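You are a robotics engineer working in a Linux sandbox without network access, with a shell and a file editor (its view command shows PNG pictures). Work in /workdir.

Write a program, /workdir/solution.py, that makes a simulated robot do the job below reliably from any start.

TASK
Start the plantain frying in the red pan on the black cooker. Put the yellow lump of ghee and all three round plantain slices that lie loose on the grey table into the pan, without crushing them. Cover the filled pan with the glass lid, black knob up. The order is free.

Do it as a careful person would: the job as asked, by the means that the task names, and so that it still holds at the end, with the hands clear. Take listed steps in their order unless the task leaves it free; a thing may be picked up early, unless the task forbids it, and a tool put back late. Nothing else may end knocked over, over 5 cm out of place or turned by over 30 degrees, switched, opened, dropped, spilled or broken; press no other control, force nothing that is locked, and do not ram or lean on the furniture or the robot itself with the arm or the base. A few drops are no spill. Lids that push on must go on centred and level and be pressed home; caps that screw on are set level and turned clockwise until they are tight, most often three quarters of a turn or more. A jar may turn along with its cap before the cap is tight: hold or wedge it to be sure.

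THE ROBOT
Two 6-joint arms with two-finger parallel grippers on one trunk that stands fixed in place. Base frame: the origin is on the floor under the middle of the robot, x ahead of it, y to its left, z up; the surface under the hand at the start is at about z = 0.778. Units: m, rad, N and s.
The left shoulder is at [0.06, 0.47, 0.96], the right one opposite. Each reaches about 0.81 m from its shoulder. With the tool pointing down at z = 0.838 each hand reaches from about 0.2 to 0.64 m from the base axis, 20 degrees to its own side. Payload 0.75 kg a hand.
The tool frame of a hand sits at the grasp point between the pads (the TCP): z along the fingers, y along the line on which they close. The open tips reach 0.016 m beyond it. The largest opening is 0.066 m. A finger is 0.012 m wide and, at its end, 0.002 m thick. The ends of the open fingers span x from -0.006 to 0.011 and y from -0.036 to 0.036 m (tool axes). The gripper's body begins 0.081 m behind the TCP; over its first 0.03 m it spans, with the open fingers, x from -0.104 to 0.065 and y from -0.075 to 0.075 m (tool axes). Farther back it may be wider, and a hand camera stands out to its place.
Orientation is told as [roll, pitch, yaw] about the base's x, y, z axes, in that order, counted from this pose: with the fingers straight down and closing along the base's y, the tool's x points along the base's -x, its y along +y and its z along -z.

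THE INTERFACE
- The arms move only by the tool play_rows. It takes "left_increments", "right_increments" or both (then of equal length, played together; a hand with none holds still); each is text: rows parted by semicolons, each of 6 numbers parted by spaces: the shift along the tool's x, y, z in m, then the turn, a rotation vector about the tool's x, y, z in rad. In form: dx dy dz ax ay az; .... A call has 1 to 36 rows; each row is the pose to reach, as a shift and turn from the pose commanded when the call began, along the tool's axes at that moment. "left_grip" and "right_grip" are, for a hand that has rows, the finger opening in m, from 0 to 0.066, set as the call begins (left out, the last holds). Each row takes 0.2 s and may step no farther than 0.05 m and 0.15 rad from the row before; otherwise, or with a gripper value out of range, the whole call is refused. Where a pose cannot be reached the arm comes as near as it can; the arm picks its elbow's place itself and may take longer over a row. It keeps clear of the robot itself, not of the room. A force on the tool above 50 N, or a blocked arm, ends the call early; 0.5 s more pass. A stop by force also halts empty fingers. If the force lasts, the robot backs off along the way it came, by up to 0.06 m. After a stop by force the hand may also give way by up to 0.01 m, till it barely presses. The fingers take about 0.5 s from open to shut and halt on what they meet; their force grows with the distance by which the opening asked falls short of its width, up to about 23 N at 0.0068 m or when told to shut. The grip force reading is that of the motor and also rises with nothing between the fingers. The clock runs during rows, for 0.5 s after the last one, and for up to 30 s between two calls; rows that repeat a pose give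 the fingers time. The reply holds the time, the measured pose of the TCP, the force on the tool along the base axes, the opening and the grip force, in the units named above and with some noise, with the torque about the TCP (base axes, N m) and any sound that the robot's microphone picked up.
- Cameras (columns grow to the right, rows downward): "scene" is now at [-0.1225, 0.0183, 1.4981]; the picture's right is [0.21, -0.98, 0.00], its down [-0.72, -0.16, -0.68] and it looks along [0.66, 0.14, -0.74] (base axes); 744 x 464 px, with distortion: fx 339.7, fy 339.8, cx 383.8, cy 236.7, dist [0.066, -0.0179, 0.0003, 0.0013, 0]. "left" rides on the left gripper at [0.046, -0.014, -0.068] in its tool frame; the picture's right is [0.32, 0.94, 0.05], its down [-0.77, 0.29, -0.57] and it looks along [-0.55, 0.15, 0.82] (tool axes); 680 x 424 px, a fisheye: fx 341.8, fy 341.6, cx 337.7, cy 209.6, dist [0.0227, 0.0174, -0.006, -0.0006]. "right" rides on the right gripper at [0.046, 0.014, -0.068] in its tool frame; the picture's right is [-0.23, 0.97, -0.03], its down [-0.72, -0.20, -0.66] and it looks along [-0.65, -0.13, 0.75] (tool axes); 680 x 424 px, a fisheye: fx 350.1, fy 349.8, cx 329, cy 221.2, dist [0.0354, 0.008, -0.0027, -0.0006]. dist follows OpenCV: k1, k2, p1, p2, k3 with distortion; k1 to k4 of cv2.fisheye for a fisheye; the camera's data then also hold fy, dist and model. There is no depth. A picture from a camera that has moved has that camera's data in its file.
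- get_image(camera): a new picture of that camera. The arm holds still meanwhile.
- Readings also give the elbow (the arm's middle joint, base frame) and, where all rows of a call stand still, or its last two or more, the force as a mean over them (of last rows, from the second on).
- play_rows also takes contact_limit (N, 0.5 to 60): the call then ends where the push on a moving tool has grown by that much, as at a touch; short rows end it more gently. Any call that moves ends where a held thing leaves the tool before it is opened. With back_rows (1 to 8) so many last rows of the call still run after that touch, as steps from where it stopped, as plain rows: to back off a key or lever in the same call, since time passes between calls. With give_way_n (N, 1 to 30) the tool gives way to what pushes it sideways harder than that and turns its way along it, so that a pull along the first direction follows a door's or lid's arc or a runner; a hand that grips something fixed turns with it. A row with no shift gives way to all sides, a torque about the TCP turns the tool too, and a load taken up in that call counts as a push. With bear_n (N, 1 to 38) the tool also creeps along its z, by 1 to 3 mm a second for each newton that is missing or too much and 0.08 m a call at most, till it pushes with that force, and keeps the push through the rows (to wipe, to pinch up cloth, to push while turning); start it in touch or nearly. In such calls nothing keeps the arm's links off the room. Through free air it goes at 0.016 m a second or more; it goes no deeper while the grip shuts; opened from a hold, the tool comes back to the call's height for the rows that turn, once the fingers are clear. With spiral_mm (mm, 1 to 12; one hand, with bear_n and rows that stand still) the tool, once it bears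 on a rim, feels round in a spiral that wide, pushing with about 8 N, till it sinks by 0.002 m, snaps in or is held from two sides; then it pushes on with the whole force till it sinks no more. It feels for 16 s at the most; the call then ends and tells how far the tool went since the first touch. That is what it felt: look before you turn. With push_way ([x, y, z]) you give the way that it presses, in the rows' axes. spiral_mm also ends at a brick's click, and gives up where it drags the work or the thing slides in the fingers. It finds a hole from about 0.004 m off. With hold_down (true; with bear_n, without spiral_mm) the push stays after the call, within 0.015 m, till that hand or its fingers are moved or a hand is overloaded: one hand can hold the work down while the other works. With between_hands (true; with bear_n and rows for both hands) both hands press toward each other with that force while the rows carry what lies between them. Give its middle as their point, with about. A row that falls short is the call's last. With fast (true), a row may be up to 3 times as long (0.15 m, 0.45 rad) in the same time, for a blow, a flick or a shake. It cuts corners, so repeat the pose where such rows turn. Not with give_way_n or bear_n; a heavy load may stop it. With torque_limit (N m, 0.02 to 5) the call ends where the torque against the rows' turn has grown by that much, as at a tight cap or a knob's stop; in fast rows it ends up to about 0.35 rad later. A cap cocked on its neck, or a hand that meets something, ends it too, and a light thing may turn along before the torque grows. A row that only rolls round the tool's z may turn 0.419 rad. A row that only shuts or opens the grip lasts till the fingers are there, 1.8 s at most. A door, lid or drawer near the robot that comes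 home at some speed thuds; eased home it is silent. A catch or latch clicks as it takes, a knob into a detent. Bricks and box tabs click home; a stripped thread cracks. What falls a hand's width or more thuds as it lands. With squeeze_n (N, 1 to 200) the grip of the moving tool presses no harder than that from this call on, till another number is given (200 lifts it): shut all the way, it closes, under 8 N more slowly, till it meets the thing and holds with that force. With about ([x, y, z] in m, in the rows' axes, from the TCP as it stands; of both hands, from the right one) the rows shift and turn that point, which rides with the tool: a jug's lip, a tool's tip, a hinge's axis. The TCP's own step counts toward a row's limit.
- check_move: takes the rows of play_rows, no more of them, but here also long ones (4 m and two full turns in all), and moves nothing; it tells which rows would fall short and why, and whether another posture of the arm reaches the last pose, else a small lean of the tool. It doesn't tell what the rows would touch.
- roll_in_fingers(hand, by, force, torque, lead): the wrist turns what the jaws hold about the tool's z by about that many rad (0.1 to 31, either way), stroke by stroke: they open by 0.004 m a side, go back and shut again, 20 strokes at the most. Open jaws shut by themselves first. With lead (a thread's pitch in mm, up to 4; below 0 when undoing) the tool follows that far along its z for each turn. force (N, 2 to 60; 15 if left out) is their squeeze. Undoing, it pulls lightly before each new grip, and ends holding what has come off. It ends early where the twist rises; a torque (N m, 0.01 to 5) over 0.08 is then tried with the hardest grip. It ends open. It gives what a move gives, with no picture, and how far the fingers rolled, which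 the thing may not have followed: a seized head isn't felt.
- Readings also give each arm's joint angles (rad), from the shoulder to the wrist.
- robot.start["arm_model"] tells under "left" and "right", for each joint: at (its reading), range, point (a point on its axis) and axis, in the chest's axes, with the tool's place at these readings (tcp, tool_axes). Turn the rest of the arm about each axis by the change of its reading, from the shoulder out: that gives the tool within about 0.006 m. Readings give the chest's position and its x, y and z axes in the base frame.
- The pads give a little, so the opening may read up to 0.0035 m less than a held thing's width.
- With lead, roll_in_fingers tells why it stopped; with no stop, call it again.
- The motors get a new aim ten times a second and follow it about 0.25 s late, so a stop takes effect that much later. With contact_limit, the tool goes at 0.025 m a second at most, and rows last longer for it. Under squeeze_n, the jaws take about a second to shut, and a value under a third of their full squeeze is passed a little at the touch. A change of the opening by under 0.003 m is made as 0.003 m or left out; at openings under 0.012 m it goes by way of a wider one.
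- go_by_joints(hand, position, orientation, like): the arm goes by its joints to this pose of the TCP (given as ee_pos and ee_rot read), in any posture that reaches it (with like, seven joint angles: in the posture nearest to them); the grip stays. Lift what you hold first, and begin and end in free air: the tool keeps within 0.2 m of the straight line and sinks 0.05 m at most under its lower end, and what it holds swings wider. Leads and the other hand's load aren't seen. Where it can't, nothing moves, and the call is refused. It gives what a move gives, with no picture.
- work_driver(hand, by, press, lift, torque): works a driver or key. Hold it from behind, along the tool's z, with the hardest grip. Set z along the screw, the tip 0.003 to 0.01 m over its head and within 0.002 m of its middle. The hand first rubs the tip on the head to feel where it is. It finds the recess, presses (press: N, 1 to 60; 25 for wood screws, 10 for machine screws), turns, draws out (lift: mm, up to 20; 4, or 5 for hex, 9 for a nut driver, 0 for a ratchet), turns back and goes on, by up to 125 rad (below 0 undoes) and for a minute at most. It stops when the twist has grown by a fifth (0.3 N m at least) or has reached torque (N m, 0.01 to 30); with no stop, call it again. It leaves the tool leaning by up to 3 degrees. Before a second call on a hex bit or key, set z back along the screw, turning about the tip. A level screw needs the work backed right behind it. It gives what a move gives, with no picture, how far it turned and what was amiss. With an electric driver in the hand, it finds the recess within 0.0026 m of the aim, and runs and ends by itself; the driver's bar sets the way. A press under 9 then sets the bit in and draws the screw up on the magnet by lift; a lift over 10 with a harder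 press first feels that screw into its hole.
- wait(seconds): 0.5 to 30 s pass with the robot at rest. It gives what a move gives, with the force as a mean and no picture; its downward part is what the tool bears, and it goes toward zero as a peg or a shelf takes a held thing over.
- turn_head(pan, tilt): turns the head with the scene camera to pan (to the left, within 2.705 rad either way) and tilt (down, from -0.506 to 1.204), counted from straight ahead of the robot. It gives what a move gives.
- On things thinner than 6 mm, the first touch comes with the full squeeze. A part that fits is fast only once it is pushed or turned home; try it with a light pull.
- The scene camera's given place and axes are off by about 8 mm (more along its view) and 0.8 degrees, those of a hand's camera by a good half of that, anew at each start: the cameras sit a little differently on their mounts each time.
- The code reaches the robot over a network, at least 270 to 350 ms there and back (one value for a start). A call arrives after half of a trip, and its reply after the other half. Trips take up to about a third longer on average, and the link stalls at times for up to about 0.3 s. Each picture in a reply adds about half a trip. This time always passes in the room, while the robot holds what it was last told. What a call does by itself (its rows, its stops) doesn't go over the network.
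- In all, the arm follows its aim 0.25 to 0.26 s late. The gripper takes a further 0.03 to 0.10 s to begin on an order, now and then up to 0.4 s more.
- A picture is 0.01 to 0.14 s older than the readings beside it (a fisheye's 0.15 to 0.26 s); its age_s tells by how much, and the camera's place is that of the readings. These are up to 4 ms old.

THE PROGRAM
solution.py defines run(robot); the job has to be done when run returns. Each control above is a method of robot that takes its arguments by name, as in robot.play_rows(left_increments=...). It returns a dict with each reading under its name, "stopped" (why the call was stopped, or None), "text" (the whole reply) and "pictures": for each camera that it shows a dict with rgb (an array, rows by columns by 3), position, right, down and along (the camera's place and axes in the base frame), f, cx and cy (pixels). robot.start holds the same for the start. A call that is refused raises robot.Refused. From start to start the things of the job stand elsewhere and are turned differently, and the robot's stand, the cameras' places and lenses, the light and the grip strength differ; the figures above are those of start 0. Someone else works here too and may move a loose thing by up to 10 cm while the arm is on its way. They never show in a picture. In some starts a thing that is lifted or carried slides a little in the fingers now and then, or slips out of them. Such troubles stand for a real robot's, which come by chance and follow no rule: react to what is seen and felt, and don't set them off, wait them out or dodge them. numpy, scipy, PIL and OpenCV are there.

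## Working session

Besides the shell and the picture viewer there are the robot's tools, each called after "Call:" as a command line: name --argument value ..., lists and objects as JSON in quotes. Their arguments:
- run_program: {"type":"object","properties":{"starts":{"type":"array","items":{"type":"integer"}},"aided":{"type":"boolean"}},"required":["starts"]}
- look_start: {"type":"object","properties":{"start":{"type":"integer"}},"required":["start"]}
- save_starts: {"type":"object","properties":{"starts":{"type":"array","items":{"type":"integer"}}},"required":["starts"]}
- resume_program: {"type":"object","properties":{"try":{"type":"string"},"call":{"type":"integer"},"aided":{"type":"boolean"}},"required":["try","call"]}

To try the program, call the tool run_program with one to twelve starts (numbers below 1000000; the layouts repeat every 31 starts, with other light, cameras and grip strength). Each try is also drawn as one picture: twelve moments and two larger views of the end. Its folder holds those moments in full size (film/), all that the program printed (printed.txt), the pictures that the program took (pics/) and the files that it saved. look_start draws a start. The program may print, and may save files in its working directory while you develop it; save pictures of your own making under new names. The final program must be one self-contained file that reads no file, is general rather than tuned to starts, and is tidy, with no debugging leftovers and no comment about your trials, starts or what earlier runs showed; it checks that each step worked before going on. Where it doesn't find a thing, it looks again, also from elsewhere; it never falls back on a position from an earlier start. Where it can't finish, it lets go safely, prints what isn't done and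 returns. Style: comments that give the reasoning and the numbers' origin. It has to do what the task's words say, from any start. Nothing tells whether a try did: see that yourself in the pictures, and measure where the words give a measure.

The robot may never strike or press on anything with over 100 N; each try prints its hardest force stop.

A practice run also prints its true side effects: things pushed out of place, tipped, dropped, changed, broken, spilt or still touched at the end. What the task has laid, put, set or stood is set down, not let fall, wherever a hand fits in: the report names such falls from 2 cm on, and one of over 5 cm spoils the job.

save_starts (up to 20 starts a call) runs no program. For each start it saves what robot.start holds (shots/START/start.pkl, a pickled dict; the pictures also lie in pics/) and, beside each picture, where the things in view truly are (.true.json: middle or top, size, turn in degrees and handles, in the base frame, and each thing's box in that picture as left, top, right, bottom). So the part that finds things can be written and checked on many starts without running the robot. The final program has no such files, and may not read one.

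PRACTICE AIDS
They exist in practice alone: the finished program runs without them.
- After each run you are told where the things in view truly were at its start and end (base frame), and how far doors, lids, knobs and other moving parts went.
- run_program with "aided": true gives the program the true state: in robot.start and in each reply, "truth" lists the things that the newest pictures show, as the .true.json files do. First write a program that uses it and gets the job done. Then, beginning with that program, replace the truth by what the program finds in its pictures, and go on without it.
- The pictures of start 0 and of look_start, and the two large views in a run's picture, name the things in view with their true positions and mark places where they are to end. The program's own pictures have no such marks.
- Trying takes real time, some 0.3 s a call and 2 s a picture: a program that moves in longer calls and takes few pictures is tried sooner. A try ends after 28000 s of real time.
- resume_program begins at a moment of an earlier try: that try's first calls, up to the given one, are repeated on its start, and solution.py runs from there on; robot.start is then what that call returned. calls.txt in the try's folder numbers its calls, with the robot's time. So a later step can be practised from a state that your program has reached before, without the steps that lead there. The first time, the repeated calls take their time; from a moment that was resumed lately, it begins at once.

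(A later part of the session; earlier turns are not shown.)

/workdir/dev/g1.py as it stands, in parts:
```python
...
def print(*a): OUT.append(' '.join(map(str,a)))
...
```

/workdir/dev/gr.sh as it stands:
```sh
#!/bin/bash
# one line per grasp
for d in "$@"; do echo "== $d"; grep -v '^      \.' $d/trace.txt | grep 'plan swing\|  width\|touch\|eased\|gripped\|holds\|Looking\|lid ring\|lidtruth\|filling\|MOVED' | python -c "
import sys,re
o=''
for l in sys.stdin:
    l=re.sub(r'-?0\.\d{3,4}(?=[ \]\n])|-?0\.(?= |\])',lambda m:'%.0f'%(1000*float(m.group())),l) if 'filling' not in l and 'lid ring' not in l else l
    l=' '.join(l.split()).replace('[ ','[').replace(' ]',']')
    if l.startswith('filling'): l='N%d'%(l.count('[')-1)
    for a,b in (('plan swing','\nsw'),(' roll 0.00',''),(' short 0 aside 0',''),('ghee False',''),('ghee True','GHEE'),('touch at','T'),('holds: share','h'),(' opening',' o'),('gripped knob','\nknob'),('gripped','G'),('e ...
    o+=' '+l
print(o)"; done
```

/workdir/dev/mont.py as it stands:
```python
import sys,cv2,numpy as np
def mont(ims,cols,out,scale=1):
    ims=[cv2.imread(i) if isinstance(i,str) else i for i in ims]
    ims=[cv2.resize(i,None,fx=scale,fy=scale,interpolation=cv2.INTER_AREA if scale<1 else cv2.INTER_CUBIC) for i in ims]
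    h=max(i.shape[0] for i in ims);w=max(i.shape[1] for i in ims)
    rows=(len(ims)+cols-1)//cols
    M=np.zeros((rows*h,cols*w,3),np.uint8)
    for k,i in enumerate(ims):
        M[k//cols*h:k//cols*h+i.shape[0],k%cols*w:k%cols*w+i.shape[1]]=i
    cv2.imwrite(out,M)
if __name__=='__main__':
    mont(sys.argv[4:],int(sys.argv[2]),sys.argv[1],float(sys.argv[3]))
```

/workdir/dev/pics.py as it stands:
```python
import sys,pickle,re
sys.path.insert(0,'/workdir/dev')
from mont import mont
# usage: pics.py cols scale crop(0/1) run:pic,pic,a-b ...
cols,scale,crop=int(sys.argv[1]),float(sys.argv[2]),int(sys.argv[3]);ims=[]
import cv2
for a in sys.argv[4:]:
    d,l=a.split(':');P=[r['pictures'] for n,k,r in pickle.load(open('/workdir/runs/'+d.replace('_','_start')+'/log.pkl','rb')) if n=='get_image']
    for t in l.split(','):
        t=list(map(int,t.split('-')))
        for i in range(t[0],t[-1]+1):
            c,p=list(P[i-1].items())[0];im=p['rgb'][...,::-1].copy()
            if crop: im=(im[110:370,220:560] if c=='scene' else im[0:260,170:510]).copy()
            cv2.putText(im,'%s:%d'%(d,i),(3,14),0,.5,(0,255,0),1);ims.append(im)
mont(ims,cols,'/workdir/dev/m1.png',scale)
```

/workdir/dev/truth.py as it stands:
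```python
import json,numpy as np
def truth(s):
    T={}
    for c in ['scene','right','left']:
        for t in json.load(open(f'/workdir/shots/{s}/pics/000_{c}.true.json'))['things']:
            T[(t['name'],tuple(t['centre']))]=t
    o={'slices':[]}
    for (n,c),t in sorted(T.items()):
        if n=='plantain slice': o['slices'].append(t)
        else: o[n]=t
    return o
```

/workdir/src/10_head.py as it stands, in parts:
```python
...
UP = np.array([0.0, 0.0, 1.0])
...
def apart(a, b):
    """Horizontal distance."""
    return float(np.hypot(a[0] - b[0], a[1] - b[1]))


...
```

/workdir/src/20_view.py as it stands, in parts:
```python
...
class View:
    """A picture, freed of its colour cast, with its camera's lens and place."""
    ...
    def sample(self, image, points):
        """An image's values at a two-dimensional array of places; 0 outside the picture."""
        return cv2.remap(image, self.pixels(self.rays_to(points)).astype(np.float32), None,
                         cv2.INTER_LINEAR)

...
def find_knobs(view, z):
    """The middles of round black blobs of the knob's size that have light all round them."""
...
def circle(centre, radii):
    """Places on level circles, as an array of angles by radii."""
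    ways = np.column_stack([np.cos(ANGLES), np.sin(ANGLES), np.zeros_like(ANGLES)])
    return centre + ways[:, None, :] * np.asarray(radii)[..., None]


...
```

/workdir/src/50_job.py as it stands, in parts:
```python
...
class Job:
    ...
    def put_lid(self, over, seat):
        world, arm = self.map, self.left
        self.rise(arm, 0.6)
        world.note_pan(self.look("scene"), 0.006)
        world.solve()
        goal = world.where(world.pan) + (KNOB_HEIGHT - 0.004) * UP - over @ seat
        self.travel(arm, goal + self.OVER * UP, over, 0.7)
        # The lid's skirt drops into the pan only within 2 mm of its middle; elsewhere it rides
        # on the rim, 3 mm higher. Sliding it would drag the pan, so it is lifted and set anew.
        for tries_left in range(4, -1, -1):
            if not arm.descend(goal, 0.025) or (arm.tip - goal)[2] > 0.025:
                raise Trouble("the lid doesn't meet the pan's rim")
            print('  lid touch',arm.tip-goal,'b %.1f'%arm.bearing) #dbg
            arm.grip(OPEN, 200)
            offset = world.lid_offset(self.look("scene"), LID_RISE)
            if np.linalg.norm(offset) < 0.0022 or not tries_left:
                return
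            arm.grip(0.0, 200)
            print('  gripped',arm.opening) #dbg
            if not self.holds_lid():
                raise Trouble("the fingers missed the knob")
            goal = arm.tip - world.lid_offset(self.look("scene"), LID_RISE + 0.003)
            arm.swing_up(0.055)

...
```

View /workdir/dev/m2.png

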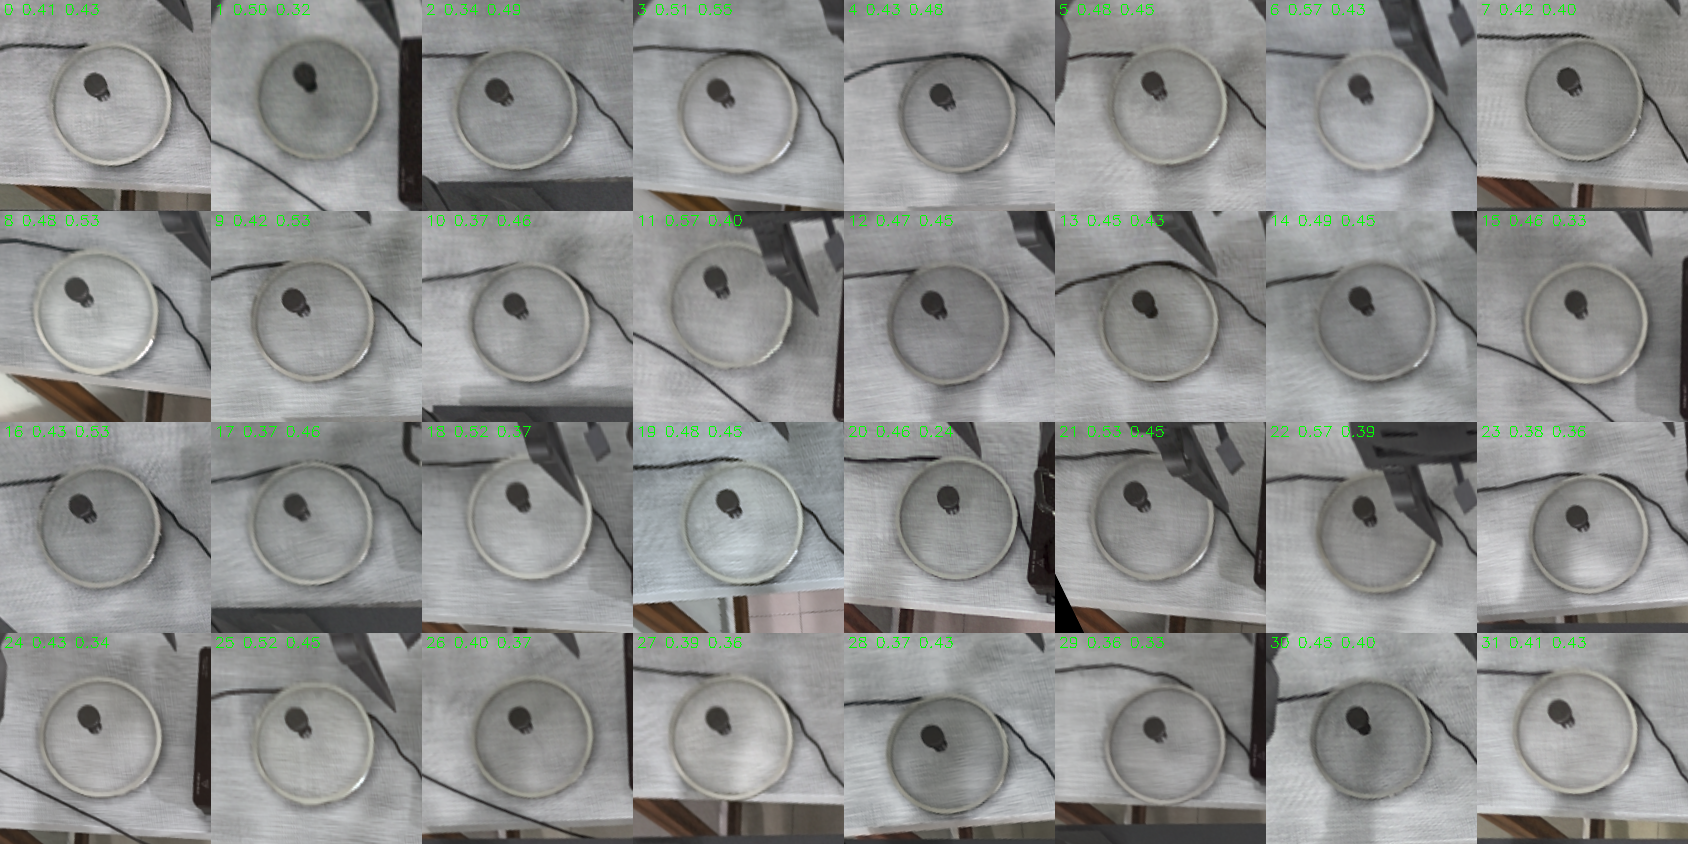

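View /workdir/dev/m1.png

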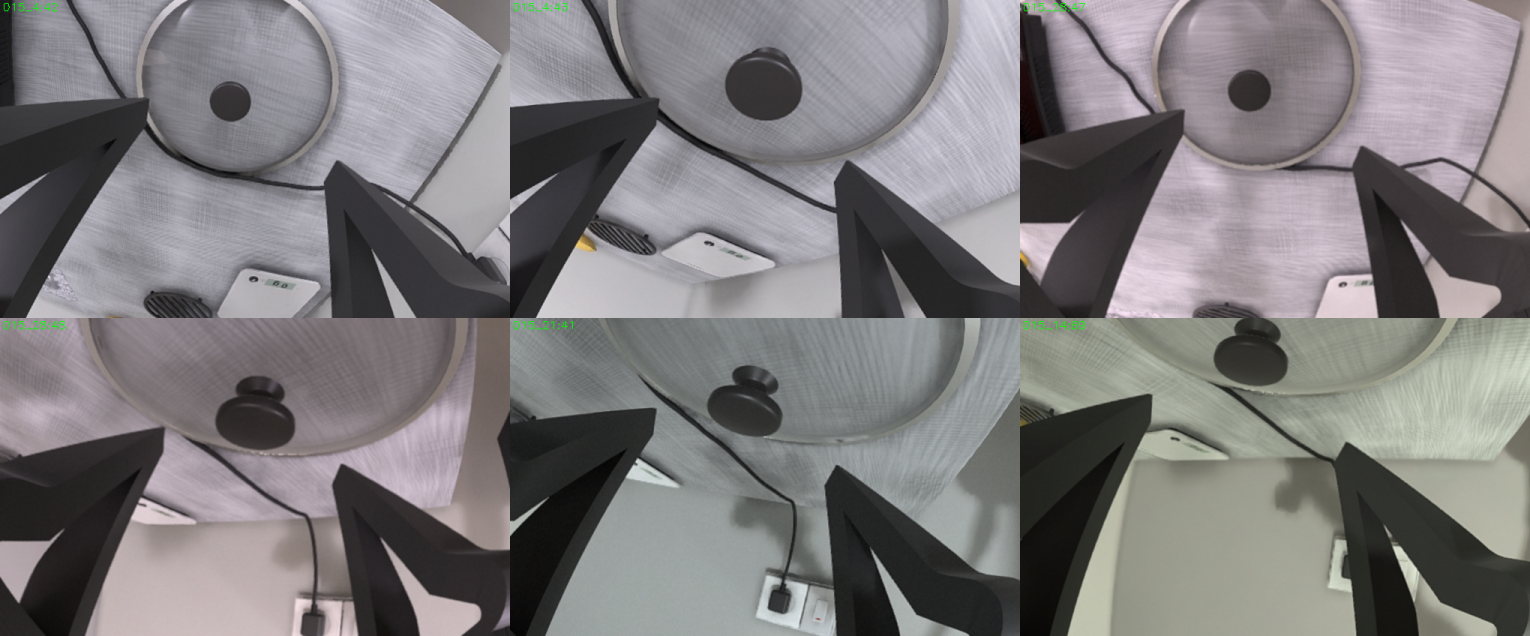

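```bash
cd /workdir; grep 'gripped knob' -A100 runs/015_start14/trace.txt | sed 's/  */ /g;s/ q .*\]//' | tail -n +36 | awk 'NR%2==1 || !/cmd/' | cut -c1-130| head -40; for s in 1 3 6 8 16 21 23; do echo -n "$s: "; dev/gr.sh runs/015_start$s | grep '^knob' | sed 's/ 0\.\]/]/g;s/lid touch/\n    T/g' | python -c "
import sys,re
print(re.sub(r'-?0\.\d{2,4}',lambda m:'%.1f'%(1000*float(m.group())),sys.stdin.read()),end='')"; done; for s in 4 16 14 1; do grep -A1 'gripped knob' runs/015_start$s/trace.txt | grep pic; done
```

```text
 . 514.4 l 1 cmd [ 0.4896 -0.0254 0.9879] err [ -0.1 1.6 -20.8] [1.3 1.5 0.1] b -0.9 w 0.0408 32.6 None
 . 516.4 l 1 cmd [ 0.4897 -0.0255 0.982 ] err [ -0.2 1.6 -14.9] [0.8 1.1 0.3] b 1.8 w 0.0408 32.5 None
 . 518.4 l 1 cmd [ 0.4898 -0.0257 0.976 ] err [-0.4 1.6 -8.8] [0.4 0.8 0.2] b 1.6 w 0.0408 33.1 None
 . 520.4 l 1 cmd [ 0.4899 -0.0258 0.9701] err [-0.1 1. -3.1] [-0.3 0.3 0.2] b 3.4 w 0.0408 33.0 None
 lid touch [-0.0062 -0.0083 -0.0002] b 3.4
 . 522.5 l 1 cmd [ 0.4899 -0.0258 0.9701] err [-0.4 0.7 -3.2] [-0.3 0.5 0.2] b 0.0 w 0.0658 0.1 None
 [pic 74 call 324 scene]
 lid ring [-0.0023 -0.0093 0. ]
 lidtruth [-0.001 -0.01 0.05 ] tilt 3 foot 0.055
 . 524.8 l 1 cmd [ 0.4899 -0.0258 0.9701] err [ 0.1 1.2 -3.2] [-0.2 0.3 0.2] b 0.2 w 0.0408 33.2 None
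 gripped 0.0408
 [pic 75 call 326 scene]
 lid ring [-0.0059 -0.0087 0. ]
 lidtruth [ 0. -0.01 0.05] tilt 3 foot 0.055
 . 528.1 l 1 cmd [ 0.4879 -0.0234 1.022 ] err [ 0.4 1. -54.1] [4.1 3.6 0. ] b -7.4 w 0.0408 33.1 None
 . 530.2 l 1 cmd [ 0.488 -0.0235 1.0161] err [ 0.6 0.8 -48.7] [ 3.4 3. -0. ] b -7.0 w 0.0408 32.8 None
 . 532.3 l 1 cmd [ 0.4881 -0.0237 1.0102] err [ 0.2 1.2 -42.7] [ 3. 2.7 -0. ] b -5.7 w 0.0408 32.6 None
 . 534.3 l 1 cmd [ 0.4882 -0.0238 1.0043] err [ -0.1 1. -36.9] [2.6 2.3 0.2] b -4.8 w 0.0408 33.2 None
 . 536.3 l 1 cmd [ 0.4883 -0.0239 0.9984] err [ -0.4 1.2 -30.9] [2.1 1.9 0.1] b -3.8 w 0.0408 32.7 None
 . 538.4 l 1 cmd [ 0.4884 -0.024 0.9924] err [ -1.5 0.9 -24.8] [ 1.9 1.7 -0.2] b -1.2 w 0.0408 33.4 None
 . 540.4 l 1 cmd [ 0.4885 -0.0241 0.9865] err [ -1.7 1.4 -18.9] [ 1.5 1.4 -0.2] b -0.3 w 0.0408 33.3 None
 lid touch [-0.0087 -0.0071 0.0004] b 3.5
 [pic 76 call 343 scene]
 lid ring [-0.0067 -0.0055 0. ]
 lidtruth [-0.002 -0.009 0.05 ] tilt 3 foot 0.055
 gripped 0.0408
 [pic 77 call 345 scene]
 lid ring [-0.0088 -0.0058 0. ]
 lidtruth [-0.002 -0.009 0.05 ] tilt 3 foot 0.055
 . 548.5 l 4 cmd [ 0.4857 -0.0209 1.0384] err [ 1.3 -0.8 -70.7] [ 5. 4.6 -0.1] b -12.0 w 0.0408 33.2 None
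Looking again: the left arm halted: stopped in row 1 (left hand): the force on the tool passed its limit at 50 N (the readings are
Looking again: the left arm halted: stopped in row 5 (left hand): the force on the tool passed its limit at 50 N (the readings are
Looking again: the left arm halted: stopped in row 5 (left hand): the force on the tool passed its limit at 50 N (the readings are
Looking again: the left arm halted: stopped in row 5 (left hand): the force on the tool passed its limit at 50 N (the readings are
Looking again: the left arm halted: stopped in row 5 (left hand): the force on the tool passed its limit at 50 N (the readings are
Missing 2
1: knob [2 -0 -1] 38 b 2.3 
    T [1 -1 1] b 3.8 R [1.4 -3.5] = [1 -1 47] tilt 0 foot 61 G 38 R [-1.4 -3.7] = [0 -2 47] tilt 0 foot 61 
    T [0 -1 3] b 3.9 R [-0.5 -3.3] = [-1 -1 47] tilt 0 foot 61 G 38 R [-1.1 -2.8] = [0 -1 47] tilt 0 foot 61 
    T [-0 -1 3] b 3.8 R [1.8 -2.0] = [0 0 47] tilt 0 foot 61 G 38 R [-0.3 -2.2] = [0 -1 47] tilt 0 foot 61 
    T [-0 -1 0] b 4.4 R [0.1 -2.8] = [-2 -1 47] tilt 0 foot 61 G 38 R [-1.1 -2.4] = [-1 -2 47] tilt 0 foot 61 
    T [-1 -2 -0] b 4.1 R [0.5 -2.9] = [-1 -1 47] tilt 0 foot 61 R [0.3 -2.7] = [-1 -1 47] tilt 0 foot 61
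3: knob [-0 1 1] 36 b 1.7 
    T [0 -1 8] b 3.9 R [8.6 8.6] = [6 6 50.0] tilt 3 foot 59 G 36 R [12.3 10.5] = [10.0 10.0 51] tilt 1 foot 64 
    T [0 -0 -4] b 3.6 R [-1.5 -1.6] = [-1 -1 47] tilt 0 foot 62 G 36 R [-3.8 -1.8] = [-1 -1 47] tilt 0 foot 62 
    T [1 -0 4] b 3.8 R [10.7 2.4] = [8 2 50.0] tilt 2 foot 58 G 36 R [7.3 0.8] = [6 1 50.0] tilt 2 foot 60.0 
    T [1 -2 -3] b 3.7 R [-1.8 -1.7] = [-2 -1 47] tilt 0 foot 62 G 36 R [-4.2 -1.9] = [-1 -1 47] tilt 0 foot 62 
    T [1 -0 4] b 3.4 R [-1.0 1.0] = [-1 1 47] tilt 0 foot 62 R [-1.3 0.7] = [-1 1 47] tilt 0 foot 62
6: knob [-1 2 1] 38 b 2.0 
    T [-0 -1 -4] b 4.4 R [-1.3 3.7] = [-4 3 50.0] tilt 2 foot 60.0 G 38 R [-3.3 3.2] = [-4 4 50.0] tilt 2 foot 60.0 
    T [3 0 -4] b 4.1 R [2.0 -0.8] = [2 0 46] tilt 0 foot 62 R [2.5 -0.9] = [2 0 46] tilt 0 foot 62
8: knob [1 0 -0] 38 b 1.5 
    T [-0 -1 9] b 4.0 R [6.0 9.1] = [4 7 50.0] tilt 2 foot 58 G 38 R [4.2 9.8] = [4 7 50.0] tilt 2 foot 58 
    T [0 -1 3] b 3.8 R [3.6 -4.2] = [1 -4 50.0] tilt 2 foot 62 G 38 R [-0.3 -4.5] = [1 -2 50.0] tilt 2 foot 62 
    T [-2 -1 -4] b 3.8 R [-1.6 0.7] = [-1 1 47] tilt 0 foot 62 R [-1.1 0.6] = [-1 1 47] tilt 0 foot 62
16: knob [0 -0 0] 38 b 1.8 Looking again: the left arm halted: stopped in row 7 (left hand): the held thing left the tool; the commanded pose is now the measured one. 
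knob [-0 -1 -0] 38 b 2.0 
    T [-1 -0 10] b 4.7 R [1.4 9.1] = [0 7 50.0] tilt 3 foot 58 G 37 R [-0.9 9.3] = [0 7 50.0] tilt 3 foot 58 
    T [0 -0 1] b 3.8 R [4.6 -3.4] = [2 -3 50.0] tilt 2 foot 60.0 G 37 R [2.9 -3.8] = [2 -4 50.0] tilt 2 foot 60.0 
    T [1 -2 -4] b 3.8 R [-1.4 -1.4] = [-1 -2 46] tilt 0 foot 62 R [-1.0 -1.4] = [-1 -2 46] tilt 0 foot 62
21: knob [2 -2 -2] 38 b 2.0 
    T [0 -0 4] b 4.4 R [6.2 7.7] = [2 2 49] tilt 2 foot 60.0 G 38 R [-3.2 1.8] = [0 0 46] tilt 0 foot 62 
    T [1 1 4] b 4.0 R [5.0 0.3] = [4 -2 49] tilt 2 foot 61 G 38 R [1.0 0.3] = [4 -2 49] tilt 2 foot 61 
    T [1 -1 0] b 4.8 R [5.8 0.4] = [3 -3 49] tilt 2 foot 60.0 G 37 R [-0. -1.1] = [-2 2 47] tilt 0 foot 61 
    T [2 -0 -1] b 3.9 R [10.0 6.6] = [1 1 46] tilt 0 foot 62 G 37 R [0.3 -0.5] = [1 0 46] tilt 0 foot 61 
    T [1 -0 -0] b 4.6 R [4.9 0.2] = [1 1 46] tilt 0 foot 62 R [6.3 0.2] = [1 1 46] tilt 0 foot 62
23: knob [-1 -1 -3] 39 b 1.1 
    T [-1 -1 -2] b 3.2 R [0.9 -0.1] = [2 0 47] tilt 0 foot 61 R [1.1 -0.2] = [2 0 47] tilt 0 foot 61
  [pic 44 call 182 left]
  [pic 64 call 241 left]
  [pic 69 call 263 left]
  [pic 70 call 289 left]
  [pic 41 call 180 left]
```

```bash
cd /workdir; python dev/pics.py 3 1.5 1 015_4:44 015_16:64 015_14:70,72,74,76
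```

```text
(no output)
```

View /workdir/dev/m1.png

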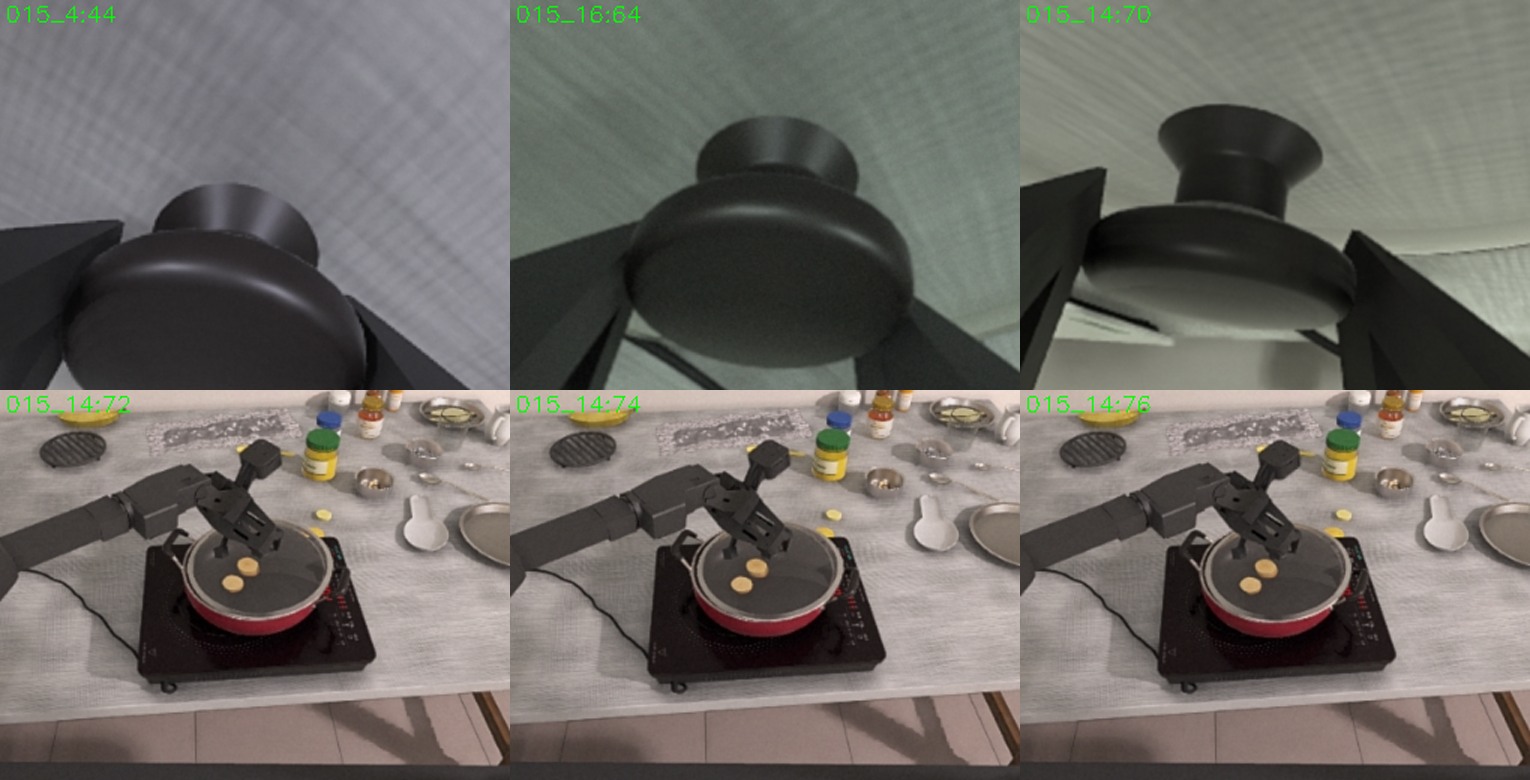

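```bash
cd /workdir; python - <<'EOF'
import pickle,numpy as np
for s in (21,1):
    L=pickle.load(open(f'/workdir/runs/015_start{s}/log.pkl','rb'));i=0
    for n,k,r in L:
        if n!='get_image':continue
        i+=1
        if k['camera']=='scene' and i>40:
            T={t['name']:t for t in r['truth']}
            print(s,i,T.get('red kadai pan',{}).get('centre'),T.get('red kadai pan',{}).get('tilt'),T.get('glass pan lid',{}).get('centre'))
EOF
grep -B1 'lid ring' runs/015_start21/trace.txt | grep -v '^--' | paste - - ; grep 'gripped knob' -A48 runs/015_start21/trace.txt | sed 's/  */ /g;s/ q .*\]//' | tail -n +7| cut -c1-120
```

```text
21 42 [0.507, 0.004, 0.888] 0 [0.527, 0.448, 0.813]
21 47 [0.507, 0.004, 0.888] 0 [0.543, 0.443, 1.009]
21 48 [0.513, 0.009, 0.888] 0 [0.515, 0.011, 0.937]
21 49 [0.51, 0.006, 0.888] 0 [0.51, 0.006, 0.934]
21 50 [0.51, 0.006, 0.888] 0 [0.514, 0.004, 0.937]
21 51 [0.51, 0.006, 0.888] 0 [0.514, 0.004, 0.937]
21 52 [0.512, 0.007, 0.888] 0 [0.515, 0.004, 0.937]
21 53 [0.514, 0.001, 0.888] 0 [0.512, 0.003, 0.935]
21 54 [0.521, 0.009, 0.888] 0 [0.522, 0.01, 0.934]
21 55 [0.514, 0.003, 0.888] 0 [0.515, 0.003, 0.934]
21 56 [0.515, 0.003, 0.888] 0 [0.516, 0.004, 0.934]
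21 57 [0.515, 0.003, 0.888] 0 [0.516, 0.004, 0.934]
1 42 [0.383, -0.04, 0.894] 0 [0.512, 0.325, 1.016]
1 43 [0.384, -0.042, 0.894] 0 [0.385, -0.043, 0.941]
1 44 [0.384, -0.042, 0.894] 0 [0.384, -0.044, 0.941]
1 45 [0.384, -0.042, 0.894] 0 [0.383, -0.043, 0.941]
1 46 [0.385, -0.042, 0.894] 0 [0.385, -0.043, 0.941]
1 47 [0.385, -0.042, 0.894] 0 [0.385, -0.042, 0.941]
1 48 [0.385, -0.041, 0.894] 0 [0.385, -0.042, 0.941]
1 49 [0.385, -0.042, 0.894] 0 [0.383, -0.043, 0.941]
1 50 [0.386, -0.041, 0.894] 0 [0.385, -0.043, 0.941]
1 51 [0.385, -0.042, 0.894] 0 [0.384, -0.043, 0.941]
1 52 [0.385, -0.042, 0.894] 0 [0.384, -0.043, 0.941]
  [pic 48 call 210 scene]	  lid ring [0.0062 0.0077 0.    ]
  [pic 49 call 212 scene]	  lid ring [-0.0032  0.0018  0.    ]
  [pic 50 call 224 scene]	  lid ring [0.005  0.0003 0.    ]
  [pic 51 call 226 scene]	  lid ring [0.001  0.0003 0.    ]
  [pic 52 call 245 scene]	  lid ring [0.0058 0.0004 0.    ]
  [pic 53 call 247 scene]	  lid ring [-0.     -0.0011  0.    ]
  [pic 54 call 261 scene]	  lid ring [0.01   0.0066 0.    ]
  [pic 55 call 263 scene]	  lid ring [ 0.0003 -0.0005  0.    ]
  [pic 56 call 280 scene]	  lid ring [0.0049 0.0002 0.    ]
  [pic 57 call 285 scene]	  lid ring [0.0063 0.0002 0.    ]
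 . 314.4 l 27 cmd [0.519 0.0087 1.0531] err [ -1.3 1.6 -20.4] [ 1.8 1.8 -0.1] b -0.4 w 0.0376 29.4 None
 . 316.0 l 4 cmd [0.5184 0.0096 0.9872] err [ -0.7 0.8 -18. ] [ 1.7 1.7 -0.1] b -0.0 w 0.0376 28.5 None
 . 317.0 l 1 cmd [0.5187 0.0088 0.9747] err [ -1.1 1.8 -12. ] [ 1.1 1.1 -0.1] b 0.9 w 0.0376 28.8 None
 . 318.1 l 1 cmd [0.519 0.0079 0.966 ] err [-0.5 2.1 -9.4] [ 0.9 0.7 -0.2] b 1.9 w 0.0376 29.2 None
 . 319.1 l 1 cmd [0.5184 0.0077 0.9611] err [-0.1 2.3 -6.9] [ 0.8 0.2 -0.5] b 1.7 w 0.0376 29.0 None
 . 320.2 l 1 cmd [0.5178 0.0076 0.9575] err [ 0.7 2.3 -4. ] [ 1. -0.2 -0.6] b 3.1 w 0.0376 28.5 None
 . 321.2 l 1 cmd [0.5171 0.0075 0.9544] err [ 0.9 2. -1.4] [ 0.8 -0.6 -0.8] b 3.3 w 0.0376 29.6 None
 . 322.3 l 1 cmd [0.5169 0.0078 0.9515] err [1. 1.8 0.6] [ 0.7 -0.8 -0.9] b 4.4 w 0.0376 29.3 None
 lid touch [ 0.0002 -0.0002 0.0038] b 4.4
 . 323.5 l 1 cmd [0.5169 0.0078 0.9515] err [-0.7 -0.2 -0.8] [ 0.4 -0.2 -0.5] b 4.0 w 0.0656 0.1 None
 [pic 48 call 210 scene]
 lid ring [0.0062 0.0077 0. ]
 lidtruth [0.002 0.002 0.049] tilt 2 foot 0.06
 . 325.5 l 1 cmd [0.5169 0.0078 0.9515] err [ 0.2 0.6 -2.7] [ 0.4 -0.2 -0.2] b 3.2 w 0.0376 28.4 None
 gripped 0.0376
 [pic 49 call 212 scene]
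 lid ring [-0.0032 0.0018 0. ]
 lidtruth [0. 0. 0.046] tilt 0 foot 0.062
 . 328.1 l 4 cmd [0.5157 0.0089 1.0064] err [ -0.6 1.4 -46.3] [ 3.2 3. -0.1] b -6.9 w 0.0376 28.7 None
 . 329.1 l 1 cmd [0.5209 0.0053 0.9995] err [ -2. 1.3 -35.9] [ 2.5 2.5 -0.1] b -4.9 w 0.0376 29.2 None
 . 330.2 l 1 cmd [0.5224 0.0054 0.9903] err [ -3.2 1. -26.6] [ 2. 1.9 -0.2] b -2.1 w 0.0376 28.7 None
 . 331.2 l 1 cmd [0.5236 0.0056 0.9811] err [ -3.8 1.3 -17.4] [ 1.5 1.4 -0.1] b 0.3 w 0.0376 28.5 None
 . 332.3 l 1 cmd [0.5242 0.0054 0.9718] err [ -4. 1. -17.] [ 1.5 1.4 -0.2] b 0.0 w 0.0376 29.1 None
 . 333.4 l 1 cmd [0.5243 0.0058 0.968 ] err [ -3.4 1. -14.8] [ 1.3 1. -0.4] b 0.7 w 0.0376 29.1 None
 . 334.4 l 1 cmd [0.5237 0.0058 0.965 ] err [ -2.9 1. -11.8] [ 1.1 0.8 -0.4] b 1.6 w 0.0376 28.7 None
 . 335.5 l 1 cmd [0.5232 0.0057 0.9621] err [-2.3 1.2 -9. ] [ 0.9 0.5 -0.4] b 1.3 w 0.0376 28.8 None
 . 336.5 l 1 cmd [0.5226 0.0056 0.9591] err [-1.9 2.2 -6.5] [ 1.1 0.2 -0.4] b 2.8 w 0.0376 28.7 None
 . 337.6 l 1 cmd [0.5221 0.0046 0.9561] err [-1.2 3. -3.6] [ 1.1 0.2 -0.4] b 4.0 w 0.0376 29.0 None
 lid touch [0.0007 0.0008 0.0041] b 4.0
 . 339.7 l 1 cmd [0.5221 0.0046 0.9561] err [-1.7 2.7 -3.9] [ 1.1 0.2 -0.8] b 0.4 w 0.0656 0.1 None
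 [pic 50 call 224 scene]
 lid ring [0.005 0.0003 0. ]
 lidtruth [ 0.004 -0.002 0.049] tilt 2 foot 0.061
 . 341.7 l 1 cmd [0.5221 0.0046 0.9561] err [-1.4 2. -3.6] [ 0.9 0. -0.7] b 1.8 w 0.0376 29.2 None
 gripped 0.0376
 [pic 51 call 226 scene]
 lid ring [0.001 0.0003 0. ]
 lidtruth [ 0.004 -0.002 0.049] tilt 2 foot 0.061
 . 344.0 l 4 cmd [0.5207 0.006 1.0111] err [ -1.3 1.4 -53.5] [ 3.9 3.6 -0.1] b -7.3 w 0.0376 29.4 None
 . 345.1 l 1 cmd [0.5211 0.0048 1.008 ] err [ -1.4 2.4 -49.4] [ 3.8 3.6 -0.2] b -6.0 w 0.0376 28.9 None
 . 346.1 l 1 cmd [0.5212 0.0038 1.0044] err [ -0.8 2.4 -44.8] [ 3.4 3.3 -0.1] b -5.2 w 0.0376 28.7 None
 . 347.2 l 1 cmd [0.5207 0.0038 1.0001] err [ 0.4 2.2 -39.7] [2.8 2.7 0.1] b -5.2 w 0.0376 29.3 None
 . 348.2 l 1 cmd [0.5195 0.004 0.9953] err [ -0.4 2.6 -36.4] [2.7 2.7 0.1] b -4.5 w 0.0376 29.3 None
```

```bash
cd /workdir/dev; cat > h3.py <<'EOF'
from g1 import *
o=[]
for s in range(31):
    st=pickle.load(open(f'/workdir/shots/{s}/start.pkl','rb'));T=truth(s)
    v=View('scene',st['pictures']['scene'],st);l=T['glass pan lid'];k=np.array(l['handles'][0])
    k=min(find_knobs(v,k[2]),key=lambda q:apart(q,k))
    g=v.sample(v.grey,circle(k-.04*UP,np.arange(.105,.15,.002))).min(axis=1)
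    w=np.maximum(.55-g,0);d=w@circle(np.zeros(3),[1.])[:,0]
    o.append('%2d %.3f |%.1f| %4.0f'%(s,l['size'][0],np.linalg.norm(d),np.degrees(np.arctan2(d[1],d[0]))))
for i in range(0,31,5): builtins.print('   '.join(o[i:i+5]))
EOF
python h3.py
```

```text
 0 0.248 |3.4|  -48    1 0.248 |0.1| -122    2 0.248 |1.9|  -49    3 0.248 |8.3|  -24    4 0.248 |11.2|  -20
 5 0.248 |2.1|  -38    6 0.248 |5.6|  -62    7 0.248 |3.8|  -24    8 0.248 |2.0|  -19    9 0.248 |2.5|   -8
10 0.248 |3.6|  -49   11 0.248 |5.4|  -64   12 0.248 |1.8|  -41   13 0.248 |10.3|   -8   14 0.248 |1.8|  -39
15 0.248 |4.9|  172   16 0.248 |3.9|  -66   17 0.248 |3.6|   -8   18 0.248 |6.7|  -33   19 0.248 |2.3|  -16
20 0.248 |4.9|  -41   21 0.248 |10.2|  -29   22 0.248 |9.4|  -43   23 0.248 |7.6|  -14   24 0.248 |0.2| -106
25 0.248 |1.8|  -28   26 0.248 |0.0| -114   27 0.248 |2.6|  -80   28 0.248 |2.8|  -28   29 0.248 |3.6|  -58
30 0.248 |3.2|  -45
```

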